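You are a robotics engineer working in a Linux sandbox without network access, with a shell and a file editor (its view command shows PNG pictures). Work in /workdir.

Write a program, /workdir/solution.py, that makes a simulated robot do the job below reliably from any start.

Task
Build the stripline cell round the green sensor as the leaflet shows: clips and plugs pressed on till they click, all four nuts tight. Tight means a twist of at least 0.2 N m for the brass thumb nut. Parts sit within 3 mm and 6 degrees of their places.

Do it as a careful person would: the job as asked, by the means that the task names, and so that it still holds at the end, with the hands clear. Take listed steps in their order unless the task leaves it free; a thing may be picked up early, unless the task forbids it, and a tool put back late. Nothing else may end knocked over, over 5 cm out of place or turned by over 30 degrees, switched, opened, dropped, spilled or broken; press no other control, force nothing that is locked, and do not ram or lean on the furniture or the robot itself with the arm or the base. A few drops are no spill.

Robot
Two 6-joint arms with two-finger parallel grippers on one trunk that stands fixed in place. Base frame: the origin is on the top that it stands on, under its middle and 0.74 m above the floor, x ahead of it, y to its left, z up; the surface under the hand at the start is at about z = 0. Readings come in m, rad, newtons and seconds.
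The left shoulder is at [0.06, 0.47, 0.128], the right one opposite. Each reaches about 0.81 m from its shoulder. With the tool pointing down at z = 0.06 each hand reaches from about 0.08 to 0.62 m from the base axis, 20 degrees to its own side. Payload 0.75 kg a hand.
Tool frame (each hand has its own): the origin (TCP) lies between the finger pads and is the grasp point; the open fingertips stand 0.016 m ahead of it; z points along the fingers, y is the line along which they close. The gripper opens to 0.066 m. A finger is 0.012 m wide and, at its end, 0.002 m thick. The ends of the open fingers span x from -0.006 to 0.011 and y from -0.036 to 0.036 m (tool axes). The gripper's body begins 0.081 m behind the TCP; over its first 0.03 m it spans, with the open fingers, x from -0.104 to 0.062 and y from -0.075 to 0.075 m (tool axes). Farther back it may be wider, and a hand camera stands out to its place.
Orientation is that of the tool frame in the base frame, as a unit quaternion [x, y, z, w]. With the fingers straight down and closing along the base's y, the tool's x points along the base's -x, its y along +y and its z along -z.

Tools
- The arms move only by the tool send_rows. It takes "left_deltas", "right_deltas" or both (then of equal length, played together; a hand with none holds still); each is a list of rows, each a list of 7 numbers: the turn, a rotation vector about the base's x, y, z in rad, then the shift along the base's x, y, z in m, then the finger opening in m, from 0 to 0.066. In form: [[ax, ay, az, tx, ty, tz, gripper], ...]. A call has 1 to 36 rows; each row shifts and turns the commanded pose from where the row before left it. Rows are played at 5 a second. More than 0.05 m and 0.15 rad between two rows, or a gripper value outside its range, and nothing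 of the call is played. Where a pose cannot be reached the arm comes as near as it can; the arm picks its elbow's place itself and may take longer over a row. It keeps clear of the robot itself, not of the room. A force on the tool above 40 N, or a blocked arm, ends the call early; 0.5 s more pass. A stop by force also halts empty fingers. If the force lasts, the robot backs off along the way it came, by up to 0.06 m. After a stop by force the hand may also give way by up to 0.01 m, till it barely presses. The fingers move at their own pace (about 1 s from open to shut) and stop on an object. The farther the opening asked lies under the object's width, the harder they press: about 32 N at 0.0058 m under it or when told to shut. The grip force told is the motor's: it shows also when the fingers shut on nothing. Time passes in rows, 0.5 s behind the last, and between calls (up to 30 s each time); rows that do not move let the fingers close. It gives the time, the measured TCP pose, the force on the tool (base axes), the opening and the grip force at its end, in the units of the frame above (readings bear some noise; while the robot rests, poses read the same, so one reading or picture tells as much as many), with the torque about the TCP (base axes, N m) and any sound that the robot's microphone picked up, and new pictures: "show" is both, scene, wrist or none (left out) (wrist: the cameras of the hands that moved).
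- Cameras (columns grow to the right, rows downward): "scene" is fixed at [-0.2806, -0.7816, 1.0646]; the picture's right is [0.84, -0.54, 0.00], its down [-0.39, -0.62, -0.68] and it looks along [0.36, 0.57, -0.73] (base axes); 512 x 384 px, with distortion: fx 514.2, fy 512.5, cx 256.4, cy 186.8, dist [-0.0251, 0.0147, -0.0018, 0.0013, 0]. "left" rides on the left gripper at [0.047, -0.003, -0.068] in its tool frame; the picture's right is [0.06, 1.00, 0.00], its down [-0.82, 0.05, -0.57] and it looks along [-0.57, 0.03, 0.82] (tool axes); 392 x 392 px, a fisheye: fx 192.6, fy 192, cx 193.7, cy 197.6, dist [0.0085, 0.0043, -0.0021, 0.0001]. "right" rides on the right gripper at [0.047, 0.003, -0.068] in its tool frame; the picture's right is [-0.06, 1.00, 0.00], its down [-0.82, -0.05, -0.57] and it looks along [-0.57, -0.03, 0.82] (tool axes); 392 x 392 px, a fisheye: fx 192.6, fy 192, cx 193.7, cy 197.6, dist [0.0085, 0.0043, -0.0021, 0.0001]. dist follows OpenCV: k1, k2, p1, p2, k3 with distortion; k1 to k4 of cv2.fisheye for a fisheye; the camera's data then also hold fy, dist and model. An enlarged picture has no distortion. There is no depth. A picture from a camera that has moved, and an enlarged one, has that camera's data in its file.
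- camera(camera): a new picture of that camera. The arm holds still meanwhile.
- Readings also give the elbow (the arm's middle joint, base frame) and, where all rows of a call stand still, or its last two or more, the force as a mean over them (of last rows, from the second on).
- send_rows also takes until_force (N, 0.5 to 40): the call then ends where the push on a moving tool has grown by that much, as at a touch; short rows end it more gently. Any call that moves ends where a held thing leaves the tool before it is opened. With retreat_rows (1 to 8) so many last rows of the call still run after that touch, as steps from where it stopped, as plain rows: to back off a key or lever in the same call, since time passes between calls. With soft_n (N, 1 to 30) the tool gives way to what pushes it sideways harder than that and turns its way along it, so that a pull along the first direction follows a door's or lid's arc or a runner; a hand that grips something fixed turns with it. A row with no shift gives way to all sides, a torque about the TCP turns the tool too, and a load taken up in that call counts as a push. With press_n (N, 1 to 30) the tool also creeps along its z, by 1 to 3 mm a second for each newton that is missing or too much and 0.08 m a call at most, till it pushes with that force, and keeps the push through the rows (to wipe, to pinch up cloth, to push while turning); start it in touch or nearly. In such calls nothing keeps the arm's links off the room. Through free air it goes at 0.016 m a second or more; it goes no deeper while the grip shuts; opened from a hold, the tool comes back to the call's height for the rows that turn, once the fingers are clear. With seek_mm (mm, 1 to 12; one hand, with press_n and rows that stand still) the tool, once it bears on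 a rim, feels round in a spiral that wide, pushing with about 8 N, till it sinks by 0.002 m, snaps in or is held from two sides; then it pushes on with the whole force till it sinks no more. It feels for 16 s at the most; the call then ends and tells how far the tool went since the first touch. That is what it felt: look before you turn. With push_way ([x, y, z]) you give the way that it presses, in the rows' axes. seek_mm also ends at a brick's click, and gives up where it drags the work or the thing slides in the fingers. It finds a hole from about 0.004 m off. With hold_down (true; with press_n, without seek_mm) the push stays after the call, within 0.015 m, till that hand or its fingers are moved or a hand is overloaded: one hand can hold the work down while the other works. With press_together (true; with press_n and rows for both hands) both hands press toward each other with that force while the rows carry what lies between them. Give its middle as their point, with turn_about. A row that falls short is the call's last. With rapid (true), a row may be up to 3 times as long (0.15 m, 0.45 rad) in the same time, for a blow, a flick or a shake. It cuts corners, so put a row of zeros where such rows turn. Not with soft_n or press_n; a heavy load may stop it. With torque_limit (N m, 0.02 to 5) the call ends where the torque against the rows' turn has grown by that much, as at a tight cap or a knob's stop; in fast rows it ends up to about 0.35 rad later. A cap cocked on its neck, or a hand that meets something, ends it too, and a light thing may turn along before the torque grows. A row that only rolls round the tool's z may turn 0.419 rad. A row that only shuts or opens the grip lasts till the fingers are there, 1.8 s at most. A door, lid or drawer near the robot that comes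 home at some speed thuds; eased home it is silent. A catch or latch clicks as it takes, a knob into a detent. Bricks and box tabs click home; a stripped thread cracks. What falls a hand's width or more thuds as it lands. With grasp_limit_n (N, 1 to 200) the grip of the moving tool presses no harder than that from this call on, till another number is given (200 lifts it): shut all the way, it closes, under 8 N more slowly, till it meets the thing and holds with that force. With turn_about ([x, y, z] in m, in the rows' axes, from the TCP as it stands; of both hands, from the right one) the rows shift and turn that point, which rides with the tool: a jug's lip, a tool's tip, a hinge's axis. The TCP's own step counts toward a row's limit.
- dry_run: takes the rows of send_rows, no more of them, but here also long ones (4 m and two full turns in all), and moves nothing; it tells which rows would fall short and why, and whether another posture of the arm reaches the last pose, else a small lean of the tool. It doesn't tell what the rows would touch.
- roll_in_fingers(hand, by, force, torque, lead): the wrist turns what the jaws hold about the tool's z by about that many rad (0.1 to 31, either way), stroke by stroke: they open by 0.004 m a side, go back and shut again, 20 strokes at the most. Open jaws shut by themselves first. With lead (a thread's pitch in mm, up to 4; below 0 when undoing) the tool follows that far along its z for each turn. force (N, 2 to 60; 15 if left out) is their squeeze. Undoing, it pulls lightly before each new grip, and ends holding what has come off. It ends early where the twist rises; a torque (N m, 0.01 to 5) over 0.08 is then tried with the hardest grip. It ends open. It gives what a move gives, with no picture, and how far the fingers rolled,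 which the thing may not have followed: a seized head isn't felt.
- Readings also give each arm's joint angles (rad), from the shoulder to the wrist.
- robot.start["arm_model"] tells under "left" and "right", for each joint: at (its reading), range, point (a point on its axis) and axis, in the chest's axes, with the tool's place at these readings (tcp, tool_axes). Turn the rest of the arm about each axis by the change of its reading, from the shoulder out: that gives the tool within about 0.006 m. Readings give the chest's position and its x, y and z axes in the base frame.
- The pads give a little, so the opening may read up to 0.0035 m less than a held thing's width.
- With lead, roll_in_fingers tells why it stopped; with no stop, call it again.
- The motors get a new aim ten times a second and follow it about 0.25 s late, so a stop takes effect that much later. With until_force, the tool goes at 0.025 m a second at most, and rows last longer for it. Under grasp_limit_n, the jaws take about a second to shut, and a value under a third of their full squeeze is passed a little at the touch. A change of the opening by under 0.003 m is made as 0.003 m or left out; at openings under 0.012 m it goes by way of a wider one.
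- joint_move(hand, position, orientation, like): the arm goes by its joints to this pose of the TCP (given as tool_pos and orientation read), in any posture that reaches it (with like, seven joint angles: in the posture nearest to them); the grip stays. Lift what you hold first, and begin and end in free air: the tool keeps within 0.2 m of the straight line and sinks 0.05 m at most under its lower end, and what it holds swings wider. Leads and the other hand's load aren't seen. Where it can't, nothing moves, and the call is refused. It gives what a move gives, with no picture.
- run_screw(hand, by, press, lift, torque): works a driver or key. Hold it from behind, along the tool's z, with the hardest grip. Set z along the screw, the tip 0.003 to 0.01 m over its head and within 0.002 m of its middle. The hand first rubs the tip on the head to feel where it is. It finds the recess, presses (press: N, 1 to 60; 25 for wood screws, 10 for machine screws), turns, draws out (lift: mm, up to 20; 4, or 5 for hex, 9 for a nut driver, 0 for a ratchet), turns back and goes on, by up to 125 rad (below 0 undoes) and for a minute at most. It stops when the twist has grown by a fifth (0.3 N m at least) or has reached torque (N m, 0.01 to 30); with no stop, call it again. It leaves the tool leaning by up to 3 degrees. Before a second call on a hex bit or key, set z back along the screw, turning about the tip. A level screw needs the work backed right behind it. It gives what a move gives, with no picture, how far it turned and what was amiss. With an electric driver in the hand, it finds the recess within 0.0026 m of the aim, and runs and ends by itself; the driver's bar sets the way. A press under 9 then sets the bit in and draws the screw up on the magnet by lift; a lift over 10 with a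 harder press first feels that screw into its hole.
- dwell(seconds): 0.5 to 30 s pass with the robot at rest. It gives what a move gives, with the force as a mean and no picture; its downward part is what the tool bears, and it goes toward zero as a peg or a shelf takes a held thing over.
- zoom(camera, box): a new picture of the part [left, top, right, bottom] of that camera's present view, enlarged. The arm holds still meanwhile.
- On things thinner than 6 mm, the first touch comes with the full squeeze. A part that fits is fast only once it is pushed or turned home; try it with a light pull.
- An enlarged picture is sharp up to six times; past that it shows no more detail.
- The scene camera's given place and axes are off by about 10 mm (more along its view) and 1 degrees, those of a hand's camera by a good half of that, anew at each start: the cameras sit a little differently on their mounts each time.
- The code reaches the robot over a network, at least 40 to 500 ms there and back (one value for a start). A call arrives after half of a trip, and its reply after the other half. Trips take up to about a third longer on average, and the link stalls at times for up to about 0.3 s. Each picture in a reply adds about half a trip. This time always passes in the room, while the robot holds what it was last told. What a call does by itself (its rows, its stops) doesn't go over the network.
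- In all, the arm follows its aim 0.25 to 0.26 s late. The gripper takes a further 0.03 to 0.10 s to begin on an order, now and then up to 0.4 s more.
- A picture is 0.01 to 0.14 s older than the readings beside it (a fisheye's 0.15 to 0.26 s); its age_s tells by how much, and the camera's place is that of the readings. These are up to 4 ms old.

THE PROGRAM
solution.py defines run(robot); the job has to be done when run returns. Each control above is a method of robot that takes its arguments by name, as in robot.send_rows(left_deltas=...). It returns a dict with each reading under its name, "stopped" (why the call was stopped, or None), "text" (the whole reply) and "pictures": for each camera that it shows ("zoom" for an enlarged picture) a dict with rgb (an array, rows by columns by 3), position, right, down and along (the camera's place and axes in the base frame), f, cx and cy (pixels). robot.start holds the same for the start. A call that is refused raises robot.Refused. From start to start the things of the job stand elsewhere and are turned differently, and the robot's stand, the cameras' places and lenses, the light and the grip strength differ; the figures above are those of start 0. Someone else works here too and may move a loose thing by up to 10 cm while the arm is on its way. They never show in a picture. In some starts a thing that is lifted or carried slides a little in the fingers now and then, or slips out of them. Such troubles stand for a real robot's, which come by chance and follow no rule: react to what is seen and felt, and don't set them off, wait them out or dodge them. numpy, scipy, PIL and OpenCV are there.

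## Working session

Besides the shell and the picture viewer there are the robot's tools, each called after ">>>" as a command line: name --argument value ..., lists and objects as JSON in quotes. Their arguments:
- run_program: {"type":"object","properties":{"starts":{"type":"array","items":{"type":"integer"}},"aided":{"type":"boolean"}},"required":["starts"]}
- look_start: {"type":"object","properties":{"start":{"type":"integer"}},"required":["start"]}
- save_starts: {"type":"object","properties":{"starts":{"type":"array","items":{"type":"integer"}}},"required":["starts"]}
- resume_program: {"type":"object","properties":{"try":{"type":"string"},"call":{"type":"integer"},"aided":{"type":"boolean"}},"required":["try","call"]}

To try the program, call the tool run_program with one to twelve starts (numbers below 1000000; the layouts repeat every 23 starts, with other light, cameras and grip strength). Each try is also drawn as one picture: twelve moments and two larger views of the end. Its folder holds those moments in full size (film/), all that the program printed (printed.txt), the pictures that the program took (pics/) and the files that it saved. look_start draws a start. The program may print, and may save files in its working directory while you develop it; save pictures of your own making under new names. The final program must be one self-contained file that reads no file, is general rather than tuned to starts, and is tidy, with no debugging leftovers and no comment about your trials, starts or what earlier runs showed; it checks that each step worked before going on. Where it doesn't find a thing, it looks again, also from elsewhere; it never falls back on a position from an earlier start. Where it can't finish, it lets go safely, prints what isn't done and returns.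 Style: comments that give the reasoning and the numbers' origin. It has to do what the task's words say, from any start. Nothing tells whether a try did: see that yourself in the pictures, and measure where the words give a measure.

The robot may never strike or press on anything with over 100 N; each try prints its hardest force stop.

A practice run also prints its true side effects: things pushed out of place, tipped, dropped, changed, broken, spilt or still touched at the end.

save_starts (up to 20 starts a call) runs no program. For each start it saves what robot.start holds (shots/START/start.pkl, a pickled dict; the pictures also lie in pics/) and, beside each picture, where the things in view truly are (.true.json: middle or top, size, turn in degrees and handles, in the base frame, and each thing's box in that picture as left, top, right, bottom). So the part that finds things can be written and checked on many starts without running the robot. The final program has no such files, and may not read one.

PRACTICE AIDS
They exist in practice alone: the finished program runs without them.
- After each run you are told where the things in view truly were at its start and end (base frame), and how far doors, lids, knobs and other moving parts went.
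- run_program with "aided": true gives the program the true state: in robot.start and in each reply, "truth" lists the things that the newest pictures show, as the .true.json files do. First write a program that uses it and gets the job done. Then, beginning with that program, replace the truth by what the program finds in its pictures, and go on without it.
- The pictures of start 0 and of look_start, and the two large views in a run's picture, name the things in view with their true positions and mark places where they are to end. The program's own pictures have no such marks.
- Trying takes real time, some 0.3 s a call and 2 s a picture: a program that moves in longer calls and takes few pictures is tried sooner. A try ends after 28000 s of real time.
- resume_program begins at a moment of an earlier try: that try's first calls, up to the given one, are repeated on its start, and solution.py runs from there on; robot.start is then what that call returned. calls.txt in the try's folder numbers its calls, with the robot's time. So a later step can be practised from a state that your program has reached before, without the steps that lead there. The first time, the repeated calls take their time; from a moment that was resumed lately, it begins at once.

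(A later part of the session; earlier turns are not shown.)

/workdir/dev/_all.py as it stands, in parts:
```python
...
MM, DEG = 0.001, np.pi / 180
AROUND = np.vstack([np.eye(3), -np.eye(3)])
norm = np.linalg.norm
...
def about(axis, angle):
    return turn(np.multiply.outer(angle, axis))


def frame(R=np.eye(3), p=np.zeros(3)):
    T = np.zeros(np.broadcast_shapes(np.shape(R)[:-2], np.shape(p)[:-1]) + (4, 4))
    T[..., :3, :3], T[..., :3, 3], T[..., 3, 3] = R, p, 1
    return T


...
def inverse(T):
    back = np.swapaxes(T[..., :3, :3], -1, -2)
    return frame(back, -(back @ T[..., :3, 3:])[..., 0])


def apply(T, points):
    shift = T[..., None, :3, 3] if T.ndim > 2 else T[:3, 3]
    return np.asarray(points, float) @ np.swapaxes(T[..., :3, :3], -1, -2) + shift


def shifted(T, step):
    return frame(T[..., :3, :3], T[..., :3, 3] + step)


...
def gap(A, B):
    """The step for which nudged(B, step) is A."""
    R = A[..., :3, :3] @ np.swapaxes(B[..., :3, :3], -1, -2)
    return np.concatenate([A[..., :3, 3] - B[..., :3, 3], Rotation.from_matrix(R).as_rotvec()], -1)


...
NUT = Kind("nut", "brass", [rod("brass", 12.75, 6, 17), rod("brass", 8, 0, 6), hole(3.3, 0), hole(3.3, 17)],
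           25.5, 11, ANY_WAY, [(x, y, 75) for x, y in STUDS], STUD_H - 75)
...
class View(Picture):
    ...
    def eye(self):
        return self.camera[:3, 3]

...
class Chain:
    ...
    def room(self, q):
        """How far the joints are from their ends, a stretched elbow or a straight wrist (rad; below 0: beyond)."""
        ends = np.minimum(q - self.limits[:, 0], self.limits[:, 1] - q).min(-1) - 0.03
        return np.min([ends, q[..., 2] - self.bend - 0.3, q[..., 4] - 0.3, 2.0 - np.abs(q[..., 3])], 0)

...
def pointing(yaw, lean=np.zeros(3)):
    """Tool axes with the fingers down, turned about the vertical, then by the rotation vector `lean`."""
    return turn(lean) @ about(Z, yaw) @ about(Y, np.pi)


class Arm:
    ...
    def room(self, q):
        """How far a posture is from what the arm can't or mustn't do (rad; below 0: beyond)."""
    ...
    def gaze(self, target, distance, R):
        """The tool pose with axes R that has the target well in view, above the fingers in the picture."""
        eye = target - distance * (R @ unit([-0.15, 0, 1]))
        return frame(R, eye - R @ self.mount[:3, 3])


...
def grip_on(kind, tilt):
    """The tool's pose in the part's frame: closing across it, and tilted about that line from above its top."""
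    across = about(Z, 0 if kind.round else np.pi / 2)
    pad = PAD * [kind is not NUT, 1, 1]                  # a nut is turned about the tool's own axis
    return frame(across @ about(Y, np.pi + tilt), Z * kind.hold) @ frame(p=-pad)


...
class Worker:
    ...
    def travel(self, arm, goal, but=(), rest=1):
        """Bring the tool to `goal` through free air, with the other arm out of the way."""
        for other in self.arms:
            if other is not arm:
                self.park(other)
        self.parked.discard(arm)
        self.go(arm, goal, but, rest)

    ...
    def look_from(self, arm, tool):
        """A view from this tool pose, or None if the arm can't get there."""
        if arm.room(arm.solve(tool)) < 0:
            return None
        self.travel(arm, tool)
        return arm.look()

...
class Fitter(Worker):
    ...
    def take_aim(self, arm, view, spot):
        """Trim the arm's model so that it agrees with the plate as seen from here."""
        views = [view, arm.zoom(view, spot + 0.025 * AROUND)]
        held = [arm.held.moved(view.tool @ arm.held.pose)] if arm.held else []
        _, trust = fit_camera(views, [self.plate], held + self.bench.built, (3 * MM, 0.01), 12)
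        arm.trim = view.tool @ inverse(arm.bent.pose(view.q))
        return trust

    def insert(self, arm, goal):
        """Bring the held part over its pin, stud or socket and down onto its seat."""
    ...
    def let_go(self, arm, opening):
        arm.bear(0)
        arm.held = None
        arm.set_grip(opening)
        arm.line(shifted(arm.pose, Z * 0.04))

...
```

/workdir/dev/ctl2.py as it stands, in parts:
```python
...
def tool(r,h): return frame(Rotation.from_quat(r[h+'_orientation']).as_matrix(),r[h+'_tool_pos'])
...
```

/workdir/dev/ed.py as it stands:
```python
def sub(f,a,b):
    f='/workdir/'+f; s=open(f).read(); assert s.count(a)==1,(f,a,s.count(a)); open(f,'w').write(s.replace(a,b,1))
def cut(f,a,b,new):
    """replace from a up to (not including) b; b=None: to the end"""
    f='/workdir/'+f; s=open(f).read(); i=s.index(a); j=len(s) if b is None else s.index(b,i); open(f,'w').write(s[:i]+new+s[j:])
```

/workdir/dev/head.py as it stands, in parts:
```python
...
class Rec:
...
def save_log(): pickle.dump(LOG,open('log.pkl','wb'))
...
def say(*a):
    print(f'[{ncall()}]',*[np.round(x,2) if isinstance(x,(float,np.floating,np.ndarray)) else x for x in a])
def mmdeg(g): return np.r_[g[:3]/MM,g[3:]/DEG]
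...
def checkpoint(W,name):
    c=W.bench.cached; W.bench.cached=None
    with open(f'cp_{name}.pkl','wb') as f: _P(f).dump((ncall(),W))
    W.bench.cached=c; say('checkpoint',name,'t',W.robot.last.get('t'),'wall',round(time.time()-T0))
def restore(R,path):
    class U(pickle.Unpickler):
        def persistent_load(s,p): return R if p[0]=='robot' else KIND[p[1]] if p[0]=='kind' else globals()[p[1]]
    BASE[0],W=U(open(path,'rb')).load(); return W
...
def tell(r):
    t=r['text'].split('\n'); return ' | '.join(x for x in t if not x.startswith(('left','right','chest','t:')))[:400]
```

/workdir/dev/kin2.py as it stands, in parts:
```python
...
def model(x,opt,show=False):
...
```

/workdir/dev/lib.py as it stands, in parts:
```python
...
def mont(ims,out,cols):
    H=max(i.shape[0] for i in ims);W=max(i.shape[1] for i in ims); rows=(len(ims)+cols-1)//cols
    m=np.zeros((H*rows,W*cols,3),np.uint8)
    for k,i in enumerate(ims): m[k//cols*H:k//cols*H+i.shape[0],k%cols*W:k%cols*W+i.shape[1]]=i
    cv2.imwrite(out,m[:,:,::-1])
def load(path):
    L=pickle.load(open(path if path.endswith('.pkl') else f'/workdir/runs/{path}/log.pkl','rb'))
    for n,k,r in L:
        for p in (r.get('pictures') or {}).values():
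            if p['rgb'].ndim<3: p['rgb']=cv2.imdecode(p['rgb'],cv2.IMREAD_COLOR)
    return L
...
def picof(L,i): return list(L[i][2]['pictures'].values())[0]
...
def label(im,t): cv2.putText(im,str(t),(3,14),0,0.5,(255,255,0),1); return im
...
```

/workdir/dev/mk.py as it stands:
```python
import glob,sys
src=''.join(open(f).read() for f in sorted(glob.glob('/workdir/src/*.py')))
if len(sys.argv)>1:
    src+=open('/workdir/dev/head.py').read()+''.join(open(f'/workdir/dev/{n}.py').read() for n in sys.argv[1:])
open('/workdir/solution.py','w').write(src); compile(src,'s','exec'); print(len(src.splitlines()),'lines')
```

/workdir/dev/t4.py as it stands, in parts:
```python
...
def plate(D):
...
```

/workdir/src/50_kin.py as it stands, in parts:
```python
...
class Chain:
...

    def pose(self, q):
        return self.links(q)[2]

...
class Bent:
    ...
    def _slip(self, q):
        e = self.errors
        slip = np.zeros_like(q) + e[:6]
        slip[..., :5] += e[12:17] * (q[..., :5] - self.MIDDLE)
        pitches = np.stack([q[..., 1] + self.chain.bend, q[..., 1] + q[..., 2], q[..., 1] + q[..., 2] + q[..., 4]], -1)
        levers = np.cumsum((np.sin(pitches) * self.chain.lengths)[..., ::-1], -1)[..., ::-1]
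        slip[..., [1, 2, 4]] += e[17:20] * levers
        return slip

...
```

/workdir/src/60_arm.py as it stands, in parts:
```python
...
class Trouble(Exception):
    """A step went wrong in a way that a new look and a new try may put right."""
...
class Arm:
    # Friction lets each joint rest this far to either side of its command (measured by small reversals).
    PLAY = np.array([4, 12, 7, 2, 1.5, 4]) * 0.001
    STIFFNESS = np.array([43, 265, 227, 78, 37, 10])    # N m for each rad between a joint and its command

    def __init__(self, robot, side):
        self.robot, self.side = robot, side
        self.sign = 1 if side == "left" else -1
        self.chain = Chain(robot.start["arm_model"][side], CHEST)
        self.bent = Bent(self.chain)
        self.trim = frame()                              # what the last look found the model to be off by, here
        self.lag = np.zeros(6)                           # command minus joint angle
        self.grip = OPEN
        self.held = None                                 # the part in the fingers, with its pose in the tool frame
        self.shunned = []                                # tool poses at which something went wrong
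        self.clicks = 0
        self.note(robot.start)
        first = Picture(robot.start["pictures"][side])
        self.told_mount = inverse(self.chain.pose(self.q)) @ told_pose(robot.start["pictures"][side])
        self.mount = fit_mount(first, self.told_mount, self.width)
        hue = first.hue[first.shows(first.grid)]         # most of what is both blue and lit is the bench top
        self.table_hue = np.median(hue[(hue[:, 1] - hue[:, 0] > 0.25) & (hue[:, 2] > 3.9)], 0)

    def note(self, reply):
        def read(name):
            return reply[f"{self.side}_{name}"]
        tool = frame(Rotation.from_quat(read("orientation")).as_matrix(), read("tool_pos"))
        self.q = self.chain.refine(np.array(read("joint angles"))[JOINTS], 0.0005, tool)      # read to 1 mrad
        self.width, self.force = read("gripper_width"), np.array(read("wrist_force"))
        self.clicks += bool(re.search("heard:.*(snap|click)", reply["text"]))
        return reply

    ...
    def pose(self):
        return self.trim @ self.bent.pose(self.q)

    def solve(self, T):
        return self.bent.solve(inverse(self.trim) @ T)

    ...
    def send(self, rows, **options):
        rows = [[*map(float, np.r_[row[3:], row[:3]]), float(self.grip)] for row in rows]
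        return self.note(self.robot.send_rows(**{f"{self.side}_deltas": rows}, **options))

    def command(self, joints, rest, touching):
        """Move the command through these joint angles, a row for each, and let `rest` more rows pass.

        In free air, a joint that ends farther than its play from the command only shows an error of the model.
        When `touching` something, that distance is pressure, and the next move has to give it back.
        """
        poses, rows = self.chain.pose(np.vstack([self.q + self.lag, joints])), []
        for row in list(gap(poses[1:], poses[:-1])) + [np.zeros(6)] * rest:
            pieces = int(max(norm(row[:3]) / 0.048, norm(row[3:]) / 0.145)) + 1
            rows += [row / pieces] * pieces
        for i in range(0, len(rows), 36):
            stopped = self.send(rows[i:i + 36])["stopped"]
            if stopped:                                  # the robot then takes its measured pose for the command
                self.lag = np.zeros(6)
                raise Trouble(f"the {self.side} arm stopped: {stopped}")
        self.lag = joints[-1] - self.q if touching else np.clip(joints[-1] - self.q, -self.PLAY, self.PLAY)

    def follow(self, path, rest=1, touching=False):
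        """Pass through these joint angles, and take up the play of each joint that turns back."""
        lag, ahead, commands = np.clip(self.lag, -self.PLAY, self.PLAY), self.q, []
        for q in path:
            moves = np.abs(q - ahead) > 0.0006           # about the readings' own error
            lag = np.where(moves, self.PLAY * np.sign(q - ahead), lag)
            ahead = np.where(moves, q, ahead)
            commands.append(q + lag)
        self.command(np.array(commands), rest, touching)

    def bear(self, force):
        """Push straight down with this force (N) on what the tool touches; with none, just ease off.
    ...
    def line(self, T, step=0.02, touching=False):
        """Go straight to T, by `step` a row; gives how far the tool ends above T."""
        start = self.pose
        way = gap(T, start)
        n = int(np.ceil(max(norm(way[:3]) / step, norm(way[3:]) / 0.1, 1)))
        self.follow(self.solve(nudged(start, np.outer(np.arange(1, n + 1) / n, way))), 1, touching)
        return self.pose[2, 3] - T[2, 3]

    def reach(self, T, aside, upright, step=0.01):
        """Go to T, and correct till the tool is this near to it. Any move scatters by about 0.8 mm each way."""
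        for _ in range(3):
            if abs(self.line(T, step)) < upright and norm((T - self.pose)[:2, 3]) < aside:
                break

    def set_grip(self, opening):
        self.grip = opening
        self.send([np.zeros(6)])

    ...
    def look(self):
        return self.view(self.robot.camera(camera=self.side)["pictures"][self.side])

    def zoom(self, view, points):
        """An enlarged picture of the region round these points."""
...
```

View /workdir/tmp/a.png

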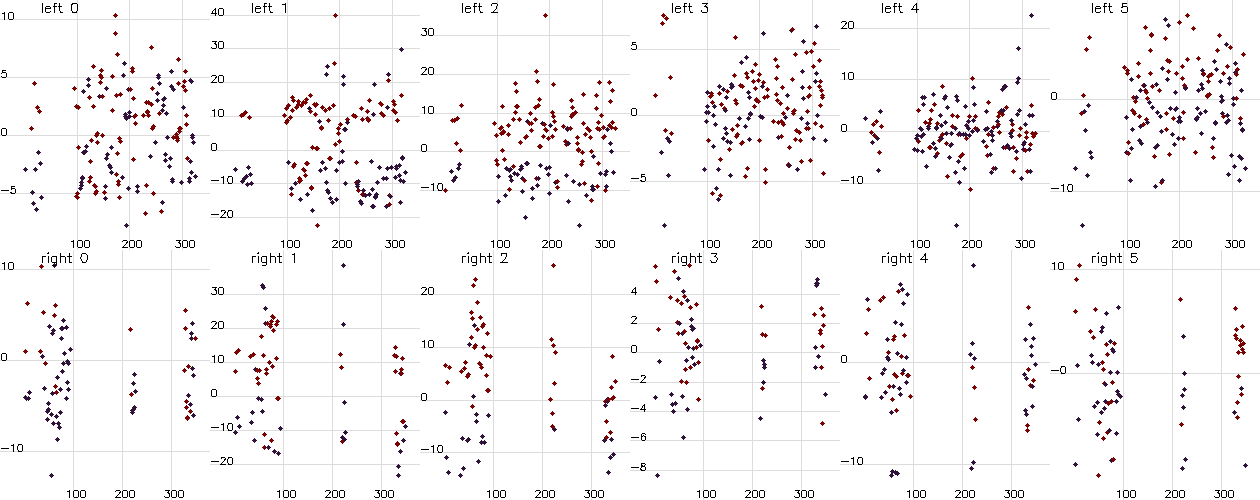

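```bash
cd /workdir/dev
python - <<'E'
from ed import *
sub('src/50_kin.py','''    def solve(self, T):
        """Joint angles with the elbow up''','''    def levers(self, q):
        """How far out the tool is from each of the joints that bear its weight: shoulder, elbow and wrist."""
        pitches = np.stack([q[..., 1] + self.bend, q[..., 1] + q[..., 2], q[..., 1] + q[..., 2] + q[..., 4]], -1)
        return np.cumsum((np.sin(pitches) * self.lengths)[..., ::-1], -1)[..., ::-1] @ np.eye(6)[[1, 2, 4]]

    def solve(self, T):
        """Joint angles with the elbow up''')
cut('src/50_kin.py','        pitches = np.stack([q[..., 1] + self.chain.bend','    def pose(self, q):\n        return self.base','''        return slip + self.chain.levers(q) * (e[17:20] @ np.eye(6)[[1, 2, 4]])

''')
sub('src/60_arm.py','''    STIFFNESS = np''','''    SAG = np.array([0, 0.04, 0.03, 0, 0.02, 0])         # rad that a joint hangs below its command, for each metre of lever
    STIFFNESS = np''')
sub('src/60_arm.py','''        self.lag = np.zeros(6)                           # command minus joint angle
''','''        self.lag = np.zeros(6)                           # how far friction or a touch holds each joint back
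''')
sub('src/60_arm.py','''        self.note(robot.start)
''','''        self.note(robot.start)
        self.aim = self.q - self.sag(self.q)             # the robot's command, in joint angles
''')
sub('src/60_arm.py','''    def solve(self, T):
        return self.bent''','''    def sag(self, q):
        return self.SAG * self.chain.levers(q)

    def solve(self, T):
        return self.bent''')
cut('src/60_arm.py','    def command(self','    def follow','''    def command(self, joints, rest, touching, **options):
        """Pull the joints toward these angles, a row for each, and let `rest` more rows pass.

        In free air, a joint that ends farther than its play from there only shows an error of the model.
        When `touching` something, that distance is pressure, and the next move has to give it back.
        """
        aims = self.aim + (joints - self.q - self.lag) - (self.sag(joints) - self.sag(self.q + self.lag))
        poses, rows = self.chain.pose(np.vstack([self.aim, aims])), []
        for row in list(gap(poses[1:], poses[:-1])) + [np.zeros(6)] * rest:
            pieces = int(max(norm(row[:3]) / 0.048, norm(row[3:]) / 0.145)) + 1
            rows += [row / pieces] * pieces
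        for i in range(0, len(rows), 36):
            stopped = self.send(rows[i:i + 36], **options)["stopped"]
            if stopped:
                raise Trouble(f"the {self.side} arm stopped: {stopped}")
        self.aim = aims[-1]
        self.lag = joints[-1] - self.q if touching else np.clip(joints[-1] - self.q, -self.PLAY, self.PLAY)

    def roll(self, angle, **options):
        """Turn the last joint alone, about the tool's z; gives False if a stop cut that short."""
        axis = self.chain.pose(self.aim)[:3, 2]
        n = int(abs(angle) / 0.41) + 1
        if self.send([np.r_[0, 0, 0, axis * angle / n]] * n, **options)["stopped"]:
            return False
        self.aim = self.aim + np.eye(6)[5] * self.chain.senses[5] * angle
        return True

    def settle_aim(self):
        """Command the pose outright that the rows are reckoned to have led to; a stop leaves that in doubt."""
        T = self.chain.pose(self.aim)
        self.note(self.robot.joint_move(hand=self.side, position=T[:3, 3].tolist(), like=np.insert(self.aim, 2, 0).tolist(),
                                        orientation=Rotation.from_matrix(T[:3, :3]).as_quat().tolist()))
        self.lag = np.clip(self.aim + self.sag(self.q) - self.q, -self.PLAY, self.PLAY)

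''')
sub('src/60_arm.py','''        return self.note(self.robot.send_rows(**{f"{self.side}_deltas": rows}, **options))
''','''        reply = self.note(self.robot.send_rows(**{f"{self.side}_deltas": rows}, **options))
        if reply["stopped"]:                             # the robot then takes its measured pose for the command
            self.aim, self.lag = self.q, np.clip(self.sag(self.q), -self.PLAY, self.PLAY)
        return reply
''')
sub('src/60_arm.py','''self.force = read("gripper_width"), np.array(read("wrist_force"))''','''self.force = read("gripper_width"), np.array(read("wrist_force"))
        self.twist = read("wrist_torque") @ tool[:3, 2]''')
E
cat > m2.py <<'E'
def run(robot):
    R=Rec(robot)
    try:
        W=restore(R,'/workdir/runs/029_start1/cp_nut.pkl'); a=W.arms[1]; goal=W.goal; GOAL[0]=goal
        for b in W.arms: b.aim=b.q+b.lag-b.sag(b.q)
        q=a.q; a.settle_aim(); say((a.q-q)*1e3)
        above=lambda h:shifted(goal,Z*h)@inverse(a.held.pose)
        a.reach(above(0.018),1.5*MM,3.5*MM)
        a.line(above(0.007),4*MM,True); a.bear(7); say(mmdeg(gap(a.pose@a.held.pose,goal)))
        W.let_go(a,0.036); GOAL[0]=None
        T=shifted(goal,Z*4*MM)@grip_on(NUT,0)
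        q=a.solve(T); T=T@frame(about(Z,(-2.85*a.chain.senses[5]-q[5])*a.chain.senses[5]))
        W.travel(a,shifted(T,Z*0.04)); say('arrive',mmdeg(gap(a.pose,shifted(T,Z*0.04)))); W.take_aim(a,a.look(),goal[:3,3]); a.reach(T,1*MM,1.5*MM)
        checkpoint(W,'on')
        def rep(w): say(w,R.last['t'],mmdeg(gap(a.pose,T)).round(1)[:5],a.q[5],a.width/MM,a.force,a.twist)
        for i in range(9):
            a.set_grip(0); rep('shut')
            if i==0: a.bear(6); rep('bear')
            ok=a.roll(5.7,torque_limit=0.15); rep('turn')
            if not ok or i==8:
                for j in range(6):
                    a.roll(0.03); rep('more')
                a.set_grip(0.034); break
            if i==0: a.bear(0); rep('ease')
            a.set_grip(0.034)
            a.roll(-5.7); rep('back')
        a.line(shifted(a.pose,Z*0.04)); v=a.look(); a.zoom(v,goal[:3,3]+Z*0.02+0.02*AROUND)
    finally: save_log()
E
python mk.py spies m2
```

```text
1958 lines
```

>>> resume_program --try "029_start1" --call 358

```text
start 1: the program ran to its end; ended at 559 s after 38 calls; force stops 0; side effects: none; picture: runs/033_start1/film.png
truly, at the start (base frame, m): pillar middle [0.386, 0.239, 0.044], turned 175.0 degrees; pillar middle [0.382, 0.187, 0.044], turned 175.0 degrees; pillar middle [0.334, 0.243, 0.044], turned 175.0 degrees; pillar middle [0.33, 0.191, 0.044], turned 175.0 degrees; white insulator middle [0.521, 0.109, 0.017], turned 115.0 degrees; white insulator middle [0.342, 0.344, 0.017], turned 37.0 degrees; green sensor middle [0.067, -0.294, 0.009], turned -16.0 degrees; copper strip middle [0.457, 0.115, 0.013], turned -90.0 degrees; cell roof middle [0.469, -0.118, 0.026], turned -87.0 degrees; brass thumb nut middle [0.412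, -0.262, 0.009], turned -84.0 degrees; brass thumb nut middle [0.347, -0.357, 0.009], turned -26.0 degrees; brass thumb nut middle [0.227, -0.226, 0.017], turned 180.0 degrees; brass thumb nut middle [0.479, -0.298, 0.009], turned -114.0 degrees; contact clip middle [0.255, 0.304, 0.008], turned 100.0 degrees; contact clip middle [0.167, 0.324, 0.008], turned 15.0 degrees; blue attenuator middle [0.252, -0.276, 0.033], turned 53.0 degrees
truly, at the end (base frame, m): pillar middle [0.229, 0.032, 0.048], turned 179.0 degrees; pillar middle [0.34, 0.032, 0.048], turned -174.0 degrees; white insulator middle [0.285, 0.07, 0.029], turned 23.0 degrees; copper strip middle [0.284, -0.02, 0.047], turned -90.0 degrees; cell roof middle [0.285, -0.02, 0.1], turned -91.0 degrees; brass thumb nut middle [0.412, -0.262, 0.009], turned -84.0 degrees; brass thumb nut middle [0.347, -0.357, 0.009], turned -26.0 degrees; brass thumb nut middle [0.227, -0.226, 0.017], turned 180.0 degrees; brass thumb nut middle [0.341, -0.072, 0.098], turned -142.0 degrees; contact clip middle [0.285, 0.07, 0.056], turned 55.0 degrees; blue attenuator middle [0.252, -0.276, 0.033], turned 53.0 degrees; red load middle [0.186, -0.344, 0.009], turned -143.0 degrees; cell base middle [0.285, -0.02, 0.05], turned -90.0 degrees; roof rest middle [0.469, -0.118, 0.006], turned -87.0 degrees; coaxial plug holder middle [0.35, -0.27, 0.007], turned -90.0 degrees; brass nut board middle [0.253, -0.252, 0.004], turned -90.0 degrees
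[359] [-1.45 -2.25  4.86  2.28 -1.67 -2.55]
[361]     at [ 0.3  0.5  8.9  0.  -0.2  0.1] [ 0.1 -0.4  2.8]
[362]     bear 7 [ 0.1 -0.5 -2.4] [0.4 0.6 7.5]
[362] [ 0.35  0.04  6.51 -0.05 -0.06  0.05]
[366] arrive [-0.21 -2.26 -1.18 -0.25  0.25 -0.34]
[368]   trim [ 0.5  0.1 -0.8  0.1  0.3 -0.1] 0.62
[370] checkpoint on t 517.2 wall 24
[371] shut 518.4 [-0.  -0.4 -0.9  0.1  0.2] -2.85 24.4 [-2.2 -4.9  0.8] 0.02
[372]     bear 6 [-0.1  0.2 -0.1] [0.7 0.5 8.4]
[372] bear 520.0 [-0.1 -0.2 -1.1  0.1  0. ] -2.85 24.3 [0.7 0.5 8.4] -0.04
[373] turn 523.4 [ 0.3 -0.3 -2.5 -0.2  0.1] 2.84 23.8 [0.3 0.7 8.5] -0.13
[374] ease 524.4 [ 0.5 -0.4 -2.5 -0.1  0.1] 2.85 23.8 [ 0.5  1.4 -1.6] -0.04
[376] back 528.9 [ 0.2  0.  -1.9  0.1  0.1] -2.84 33.8 [ 1.   2.1 -0.9] 0.06
[377] shut 529.9 [ 0.5 -0.2 -2.   0.1  0.1] -2.85 23.8 [ 2.9  3.8 -0.6] -0.05
[378] turn 533.3 [ 0.5 -0.1 -2.4 -0.2 -0.1] 2.84 23.8 [ 3.3  3.7 -0.2] -0.12
[380] back 537.9 [-0.   0.1 -1.8  0.1  0.1] -2.84 33.8 [ 0.5 -0.1 -1.4] 0.08
[381] shut 539.0 [ 0.  -0.6 -1.9 -0.1  0.1] -2.84 23.8 [1.1 1.5 0. ] -0.03
[382] turn 542.4 [ 0.4 -0.4 -2.4 -0.2 -0. ] 2.84 23.8 [-1.9 -2.9  0. ] -0.06
[384] back 546.8 [-0.3 -0.  -1.7  0.1  0.1] -2.83 33.8 [ 0.1  1.4 -1.5] 0.07
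[385] shut 547.8 [-0.  -0.5 -1.7 -0.   0.1] -2.84 23.8 [1.1 0.5 1. ] 0.09
[386]     stopped in row 7 (right hand): the torque grew by the amount asked; the commanded pose is now the measured one
[386] turn 551.5 [-0.   1.  -1.7  0.7  0.3] -0.45 23.8 [3.2 6.4 2.8] 0.32
[387] more 552.2 [-0.1  1.  -1.8  0.8  0.2] -0.44 23.8 [1.8 1.3 0.3] -0.24
[388] more 553.0 [-0.1  0.7 -1.9  0.7  0.1] -0.41 23.8 [-3.2 -4.6  0.8] -0.29
[389] more 553.8 [-0.   0.5 -1.8  0.7  0. ] -0.39 23.8 [-3.7 -4.9  0.1] -0.37
[390] more 554.6 [ 0.   0.2 -1.7  0.7 -0.1] -0.36 23.8 [-2.6 -3.4  0.3] -0.36
[391] more 555.4 [ 0.   0.1 -1.7  0.7 -0.1] -0.33 23.8 [-2.5 -3.1 -0.3] -0.42
[392] more 556.1 [ 0.1  0.1 -1.7  0.8 -0.3] -0.3 23.8 [1.4 0.3 0.5] -0.41
```

```bash
cd /workdir/dev && cat > m3.py <<'E'
def run(robot):
    R=Rec(robot)
    try:
        W=restore(R,'/workdir/runs/033_start1/cp_on.pkl'); a=W.arms[1]; a.note(R.start); a.aim=a.q-a.sag(a.q); a.lag*=0; a.grip=0.06
        for spot,yaw in (((0.056,-0.052,0.075),90),((-0.056,-0.052,0.075),90),((-0.056,-0.052,0.075),30)):
            p=apply(W.plate.pose,spot); ax=about(Z,yaw*DEG)@pointing(0,-Y*72*DEG)
            T=a.gaze(p,0.17,ax); say(T[:3,3],a.room(a.solve(T)))
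            try: v=W.look_from(a,T)
            except Trouble as e: say(e); continue
            if v: a.zoom(v,p+0.022*AROUND)
    finally: save_log()
E
python mk.py spies m3
```

```text
1941 lines
```

>>> resume_program --try "033_start1" --call 394

```text
start 1: the program ran to its end; ended at 576 s after 10 calls; force stops 0; side effects: none; picture: runs/034_start1/film.png
truly, at the start (base frame, m): pillar middle [0.386, 0.239, 0.044], turned 175.0 degrees; pillar middle [0.382, 0.187, 0.044], turned 175.0 degrees; pillar middle [0.334, 0.243, 0.044], turned 175.0 degrees; pillar middle [0.33, 0.191, 0.044], turned 175.0 degrees; white insulator middle [0.521, 0.109, 0.017], turned 115.0 degrees; white insulator middle [0.342, 0.344, 0.017], turned 37.0 degrees; green sensor middle [0.067, -0.294, 0.009], turned -16.0 degrees; copper strip middle [0.457, 0.115, 0.013], turned -90.0 degrees; cell roof middle [0.469, -0.118, 0.026], turned -87.0 degrees; brass thumb nut middle [0.412, -0.262, 0.009], turned -84.0 degrees; brass thumb nut middle [0.347, -0.357, 0.009], turned -26.0 degrees; brass thumb nut middle [0.227, -0.226, 0.017], turned 180.0 degrees; brass thumb nut middle [0.479, -0.298, 0.009], turned -114.0 degrees; contact clip middle [0.255, 0.304, 0.008], turned 100.0 degrees; contact clip middle [0.167, 0.324, 0.008], turned 15.0 degrees; blue attenuator middle [0.252, -0.276, 0.033], turned 53.0 degrees
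truly, at the end (base frame, m): pillar middle [0.229, 0.032, 0.048], turned 179.0 degrees; pillar middle [0.34, 0.032, 0.048], turned -174.0 degrees; pillar middle [0.341, -0.072, 0.048], turned 179.0 degrees; pillar middle [0.229, -0.072, 0.048], turned 166.0 degrees; white insulator middle [0.285, -0.11, 0.029], turned 52.0 degrees; white insulator middle [0.285, 0.07, 0.029], turned 23.0 degrees; green sensor middle [0.284, -0.022, 0.024], turned -90.0 degrees; copper strip middle [0.284, -0.02, 0.047], turned -90.0 degrees; cell roof middle [0.285, -0.02, 0.1], turned -91.0 degrees; brass thumb nut middle [0.412, -0.262, 0.009], turned -84.0 degrees; brass thumb nut middle [0.347, -0.357, 0.009], turned -26.0 degrees; brass thumb nut middle [0.227, -0.226, 0.017], turned 180.0 degrees; brass thumb nut middle [0.341, -0.072, 0.098], turned -142.0 degrees; contact clip middle [0.285, 0.07, 0.056], turned 55.0 degrees; contact clip middle [0.285, -0.11, 0.056], turned -162.0 degrees; blue attenuator middle [0.252, -0.276, 0.033], turned 53.0 degrees
[370] [ 0.34 -0.17  0.14] 0.31
[373] [ 0.22 -0.17  0.14] 0.1
[376] [ 0.14 -0.12  0.14] 0.55
```

```bash
cd /workdir/dev && python - <<'E'
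from lib import *
L=load('034_start1')
ims=[label(cv2.resize(picof(L,i)['rgb'],(392,392)),i) for i,(n,k,r) in enumerate(L) if n in('zoom','camera')]
mont(ims[::2]+ims[1::2],'../tmp/a.png',3)
E
```

```text
(no output)
```

View /workdir/tmp/a.png

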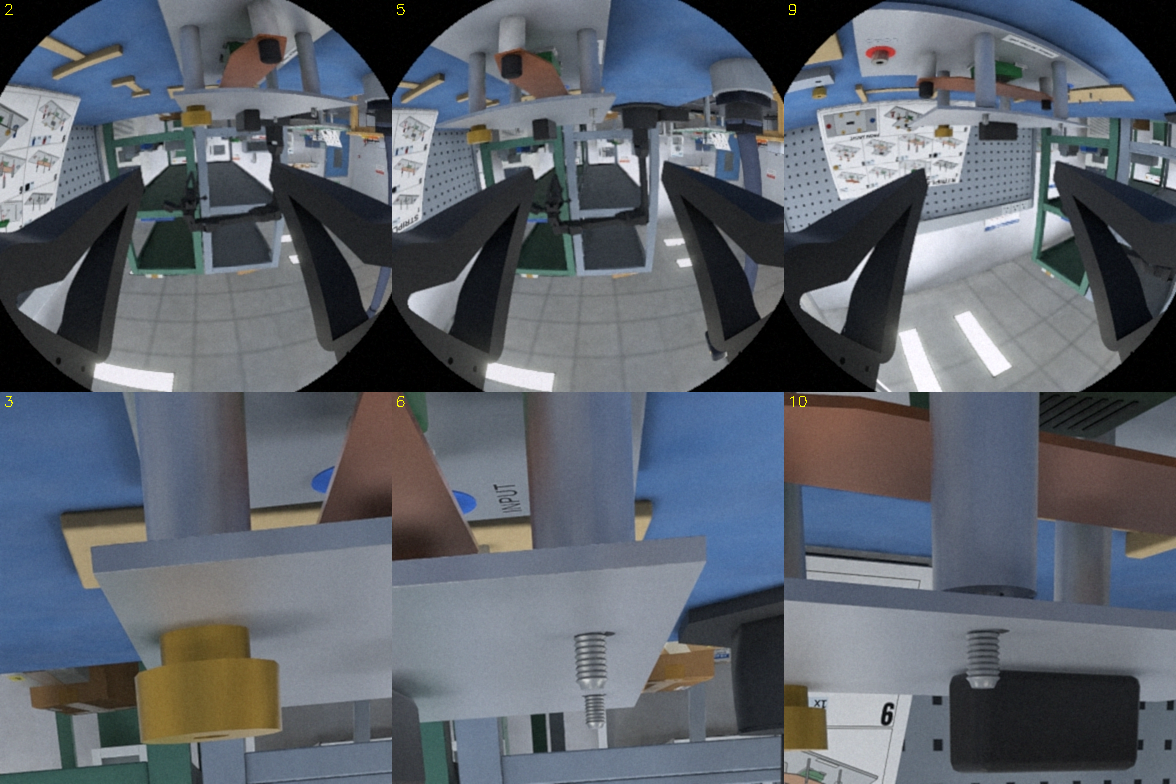

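```bash
cd /workdir/dev && cat > m3.py <<'E'
def run(robot):
    R=Rec(robot)
    try:
        W=restore(R,'/workdir/runs/033_start1/cp_on.pkl'); a=W.arms[1]; a.note(R.start); a.aim=a.q.copy(); a.lag*=0; a.grip=0; o=[]
        for j in range(24):
            a.roll(0.05); o.append((a.q[5],a.twist))
        print(np.array(o).T)
        o=[]
        for j in range(8): a.send([np.zeros(6)]); o.append(a.twist)
        print(np.array(o)); print(tell(R.last), R.last['right_grip_force'])
        a.set_grip(0.034); o=[]
        for j in range(8): a.roll(0.05*(1 if j<4 else -1)); o.append(a.twist)
        print(np.array(o))
    finally: save_log()
E
python mk.py spies m3
```

```text
1944 lines
```

>>> resume_program --try "033_start1" --call 392

```text
start 1: the program ran to its end; ended at 590 s after 41 calls; force stops 0; side effects: none; picture: runs/035_start1/film.png
truly, at the start (base frame, m): pillar middle [0.386, 0.239, 0.044], turned 175.0 degrees; pillar middle [0.382, 0.187, 0.044], turned 175.0 degrees; pillar middle [0.334, 0.243, 0.044], turned 175.0 degrees; pillar middle [0.33, 0.191, 0.044], turned 175.0 degrees; white insulator middle [0.521, 0.109, 0.017], turned 115.0 degrees; white insulator middle [0.342, 0.344, 0.017], turned 37.0 degrees; green sensor middle [0.067, -0.294, 0.009], turned -16.0 degrees; copper strip middle [0.457, 0.115, 0.013], turned -90.0 degrees; cell roof middle [0.469, -0.118, 0.026], turned -87.0 degrees; brass thumb nut middle [0.412, -0.262, 0.009], turned -84.0 degrees; brass thumb nut middle [0.347, -0.357, 0.009], turned -26.0 degrees; brass thumb nut middle [0.227, -0.226, 0.017], turned 180.0 degrees; brass thumb nut middle [0.479, -0.298, 0.009], turned -114.0 degrees; contact clip middle [0.255,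 0.304, 0.008], turned 100.0 degrees; contact clip middle [0.167, 0.324, 0.008], turned 15.0 degrees; blue attenuator middle [0.252, -0.276, 0.033], turned 53.0 degrees
truly, at the end (base frame, m): pillar middle [0.229, 0.032, 0.048], turned 180.0 degrees; pillar middle [0.341, 0.033, 0.048], turned -173.0 degrees; white insulator middle [0.285, 0.07, 0.029], turned 23.0 degrees; copper strip middle [0.285, -0.02, 0.047], turned -90.0 degrees; cell roof middle [0.285, -0.02, 0.1], turned -90.0 degrees; brass thumb nut middle [0.412, -0.262, 0.009], turned -84.0 degrees; brass thumb nut middle [0.347, -0.357, 0.009], turned -26.0 degrees; brass thumb nut middle [0.227, -0.226, 0.017], turned 180.0 degrees; brass thumb nut middle [0.342, -0.072, 0.098], turned -156.0 degrees; contact clip middle [0.285, 0.07, 0.056], turned 55.0 degrees; blue attenuator middle [0.252, -0.276, 0.033], turned 53.0 degrees; red load middle [0.186, -0.344, 0.009], turned -143.0 degrees; cell base middle [0.286, -0.02, 0.05], turned -90.0 degrees; roof rest middle [0.469, -0.118, 0.006], turned -87.0 degrees; coaxial plug holder middle [0.35, -0.27, 0.007], turned -90.0 degrees; brass nut board middle [0.253, -0.252, 0.004], turned -90.0 degrees
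[[-0.25 -0.2  -0.14 -0.1  -0.04  0.01  0.06  0.11  0.16  0.22  0.27  0.32  0.38  0.41  0.46  0.52  0.57  0.62  0.68  0.74  0.78  0.83  0.88  0.93]
 [-0.44 -0.37 -0.47 -0.44 -0.44 -0.45 -0.47 -0.43 -0.38 -0.18 -0.21 -0.2  -0.18 -0.34 -0.42 -0.39 -0.27 -0.22  0.13  0.07  0.04  0.04 -0.06 -0.15]]
[-0.1  -0.1  -0.08 -0.12 -0.09 -0.06 -0.07 -0.06]
 30.8
[-0.07 -0.11 -0.06 -0.06  0.04  0.07  0.07  0.06]
```

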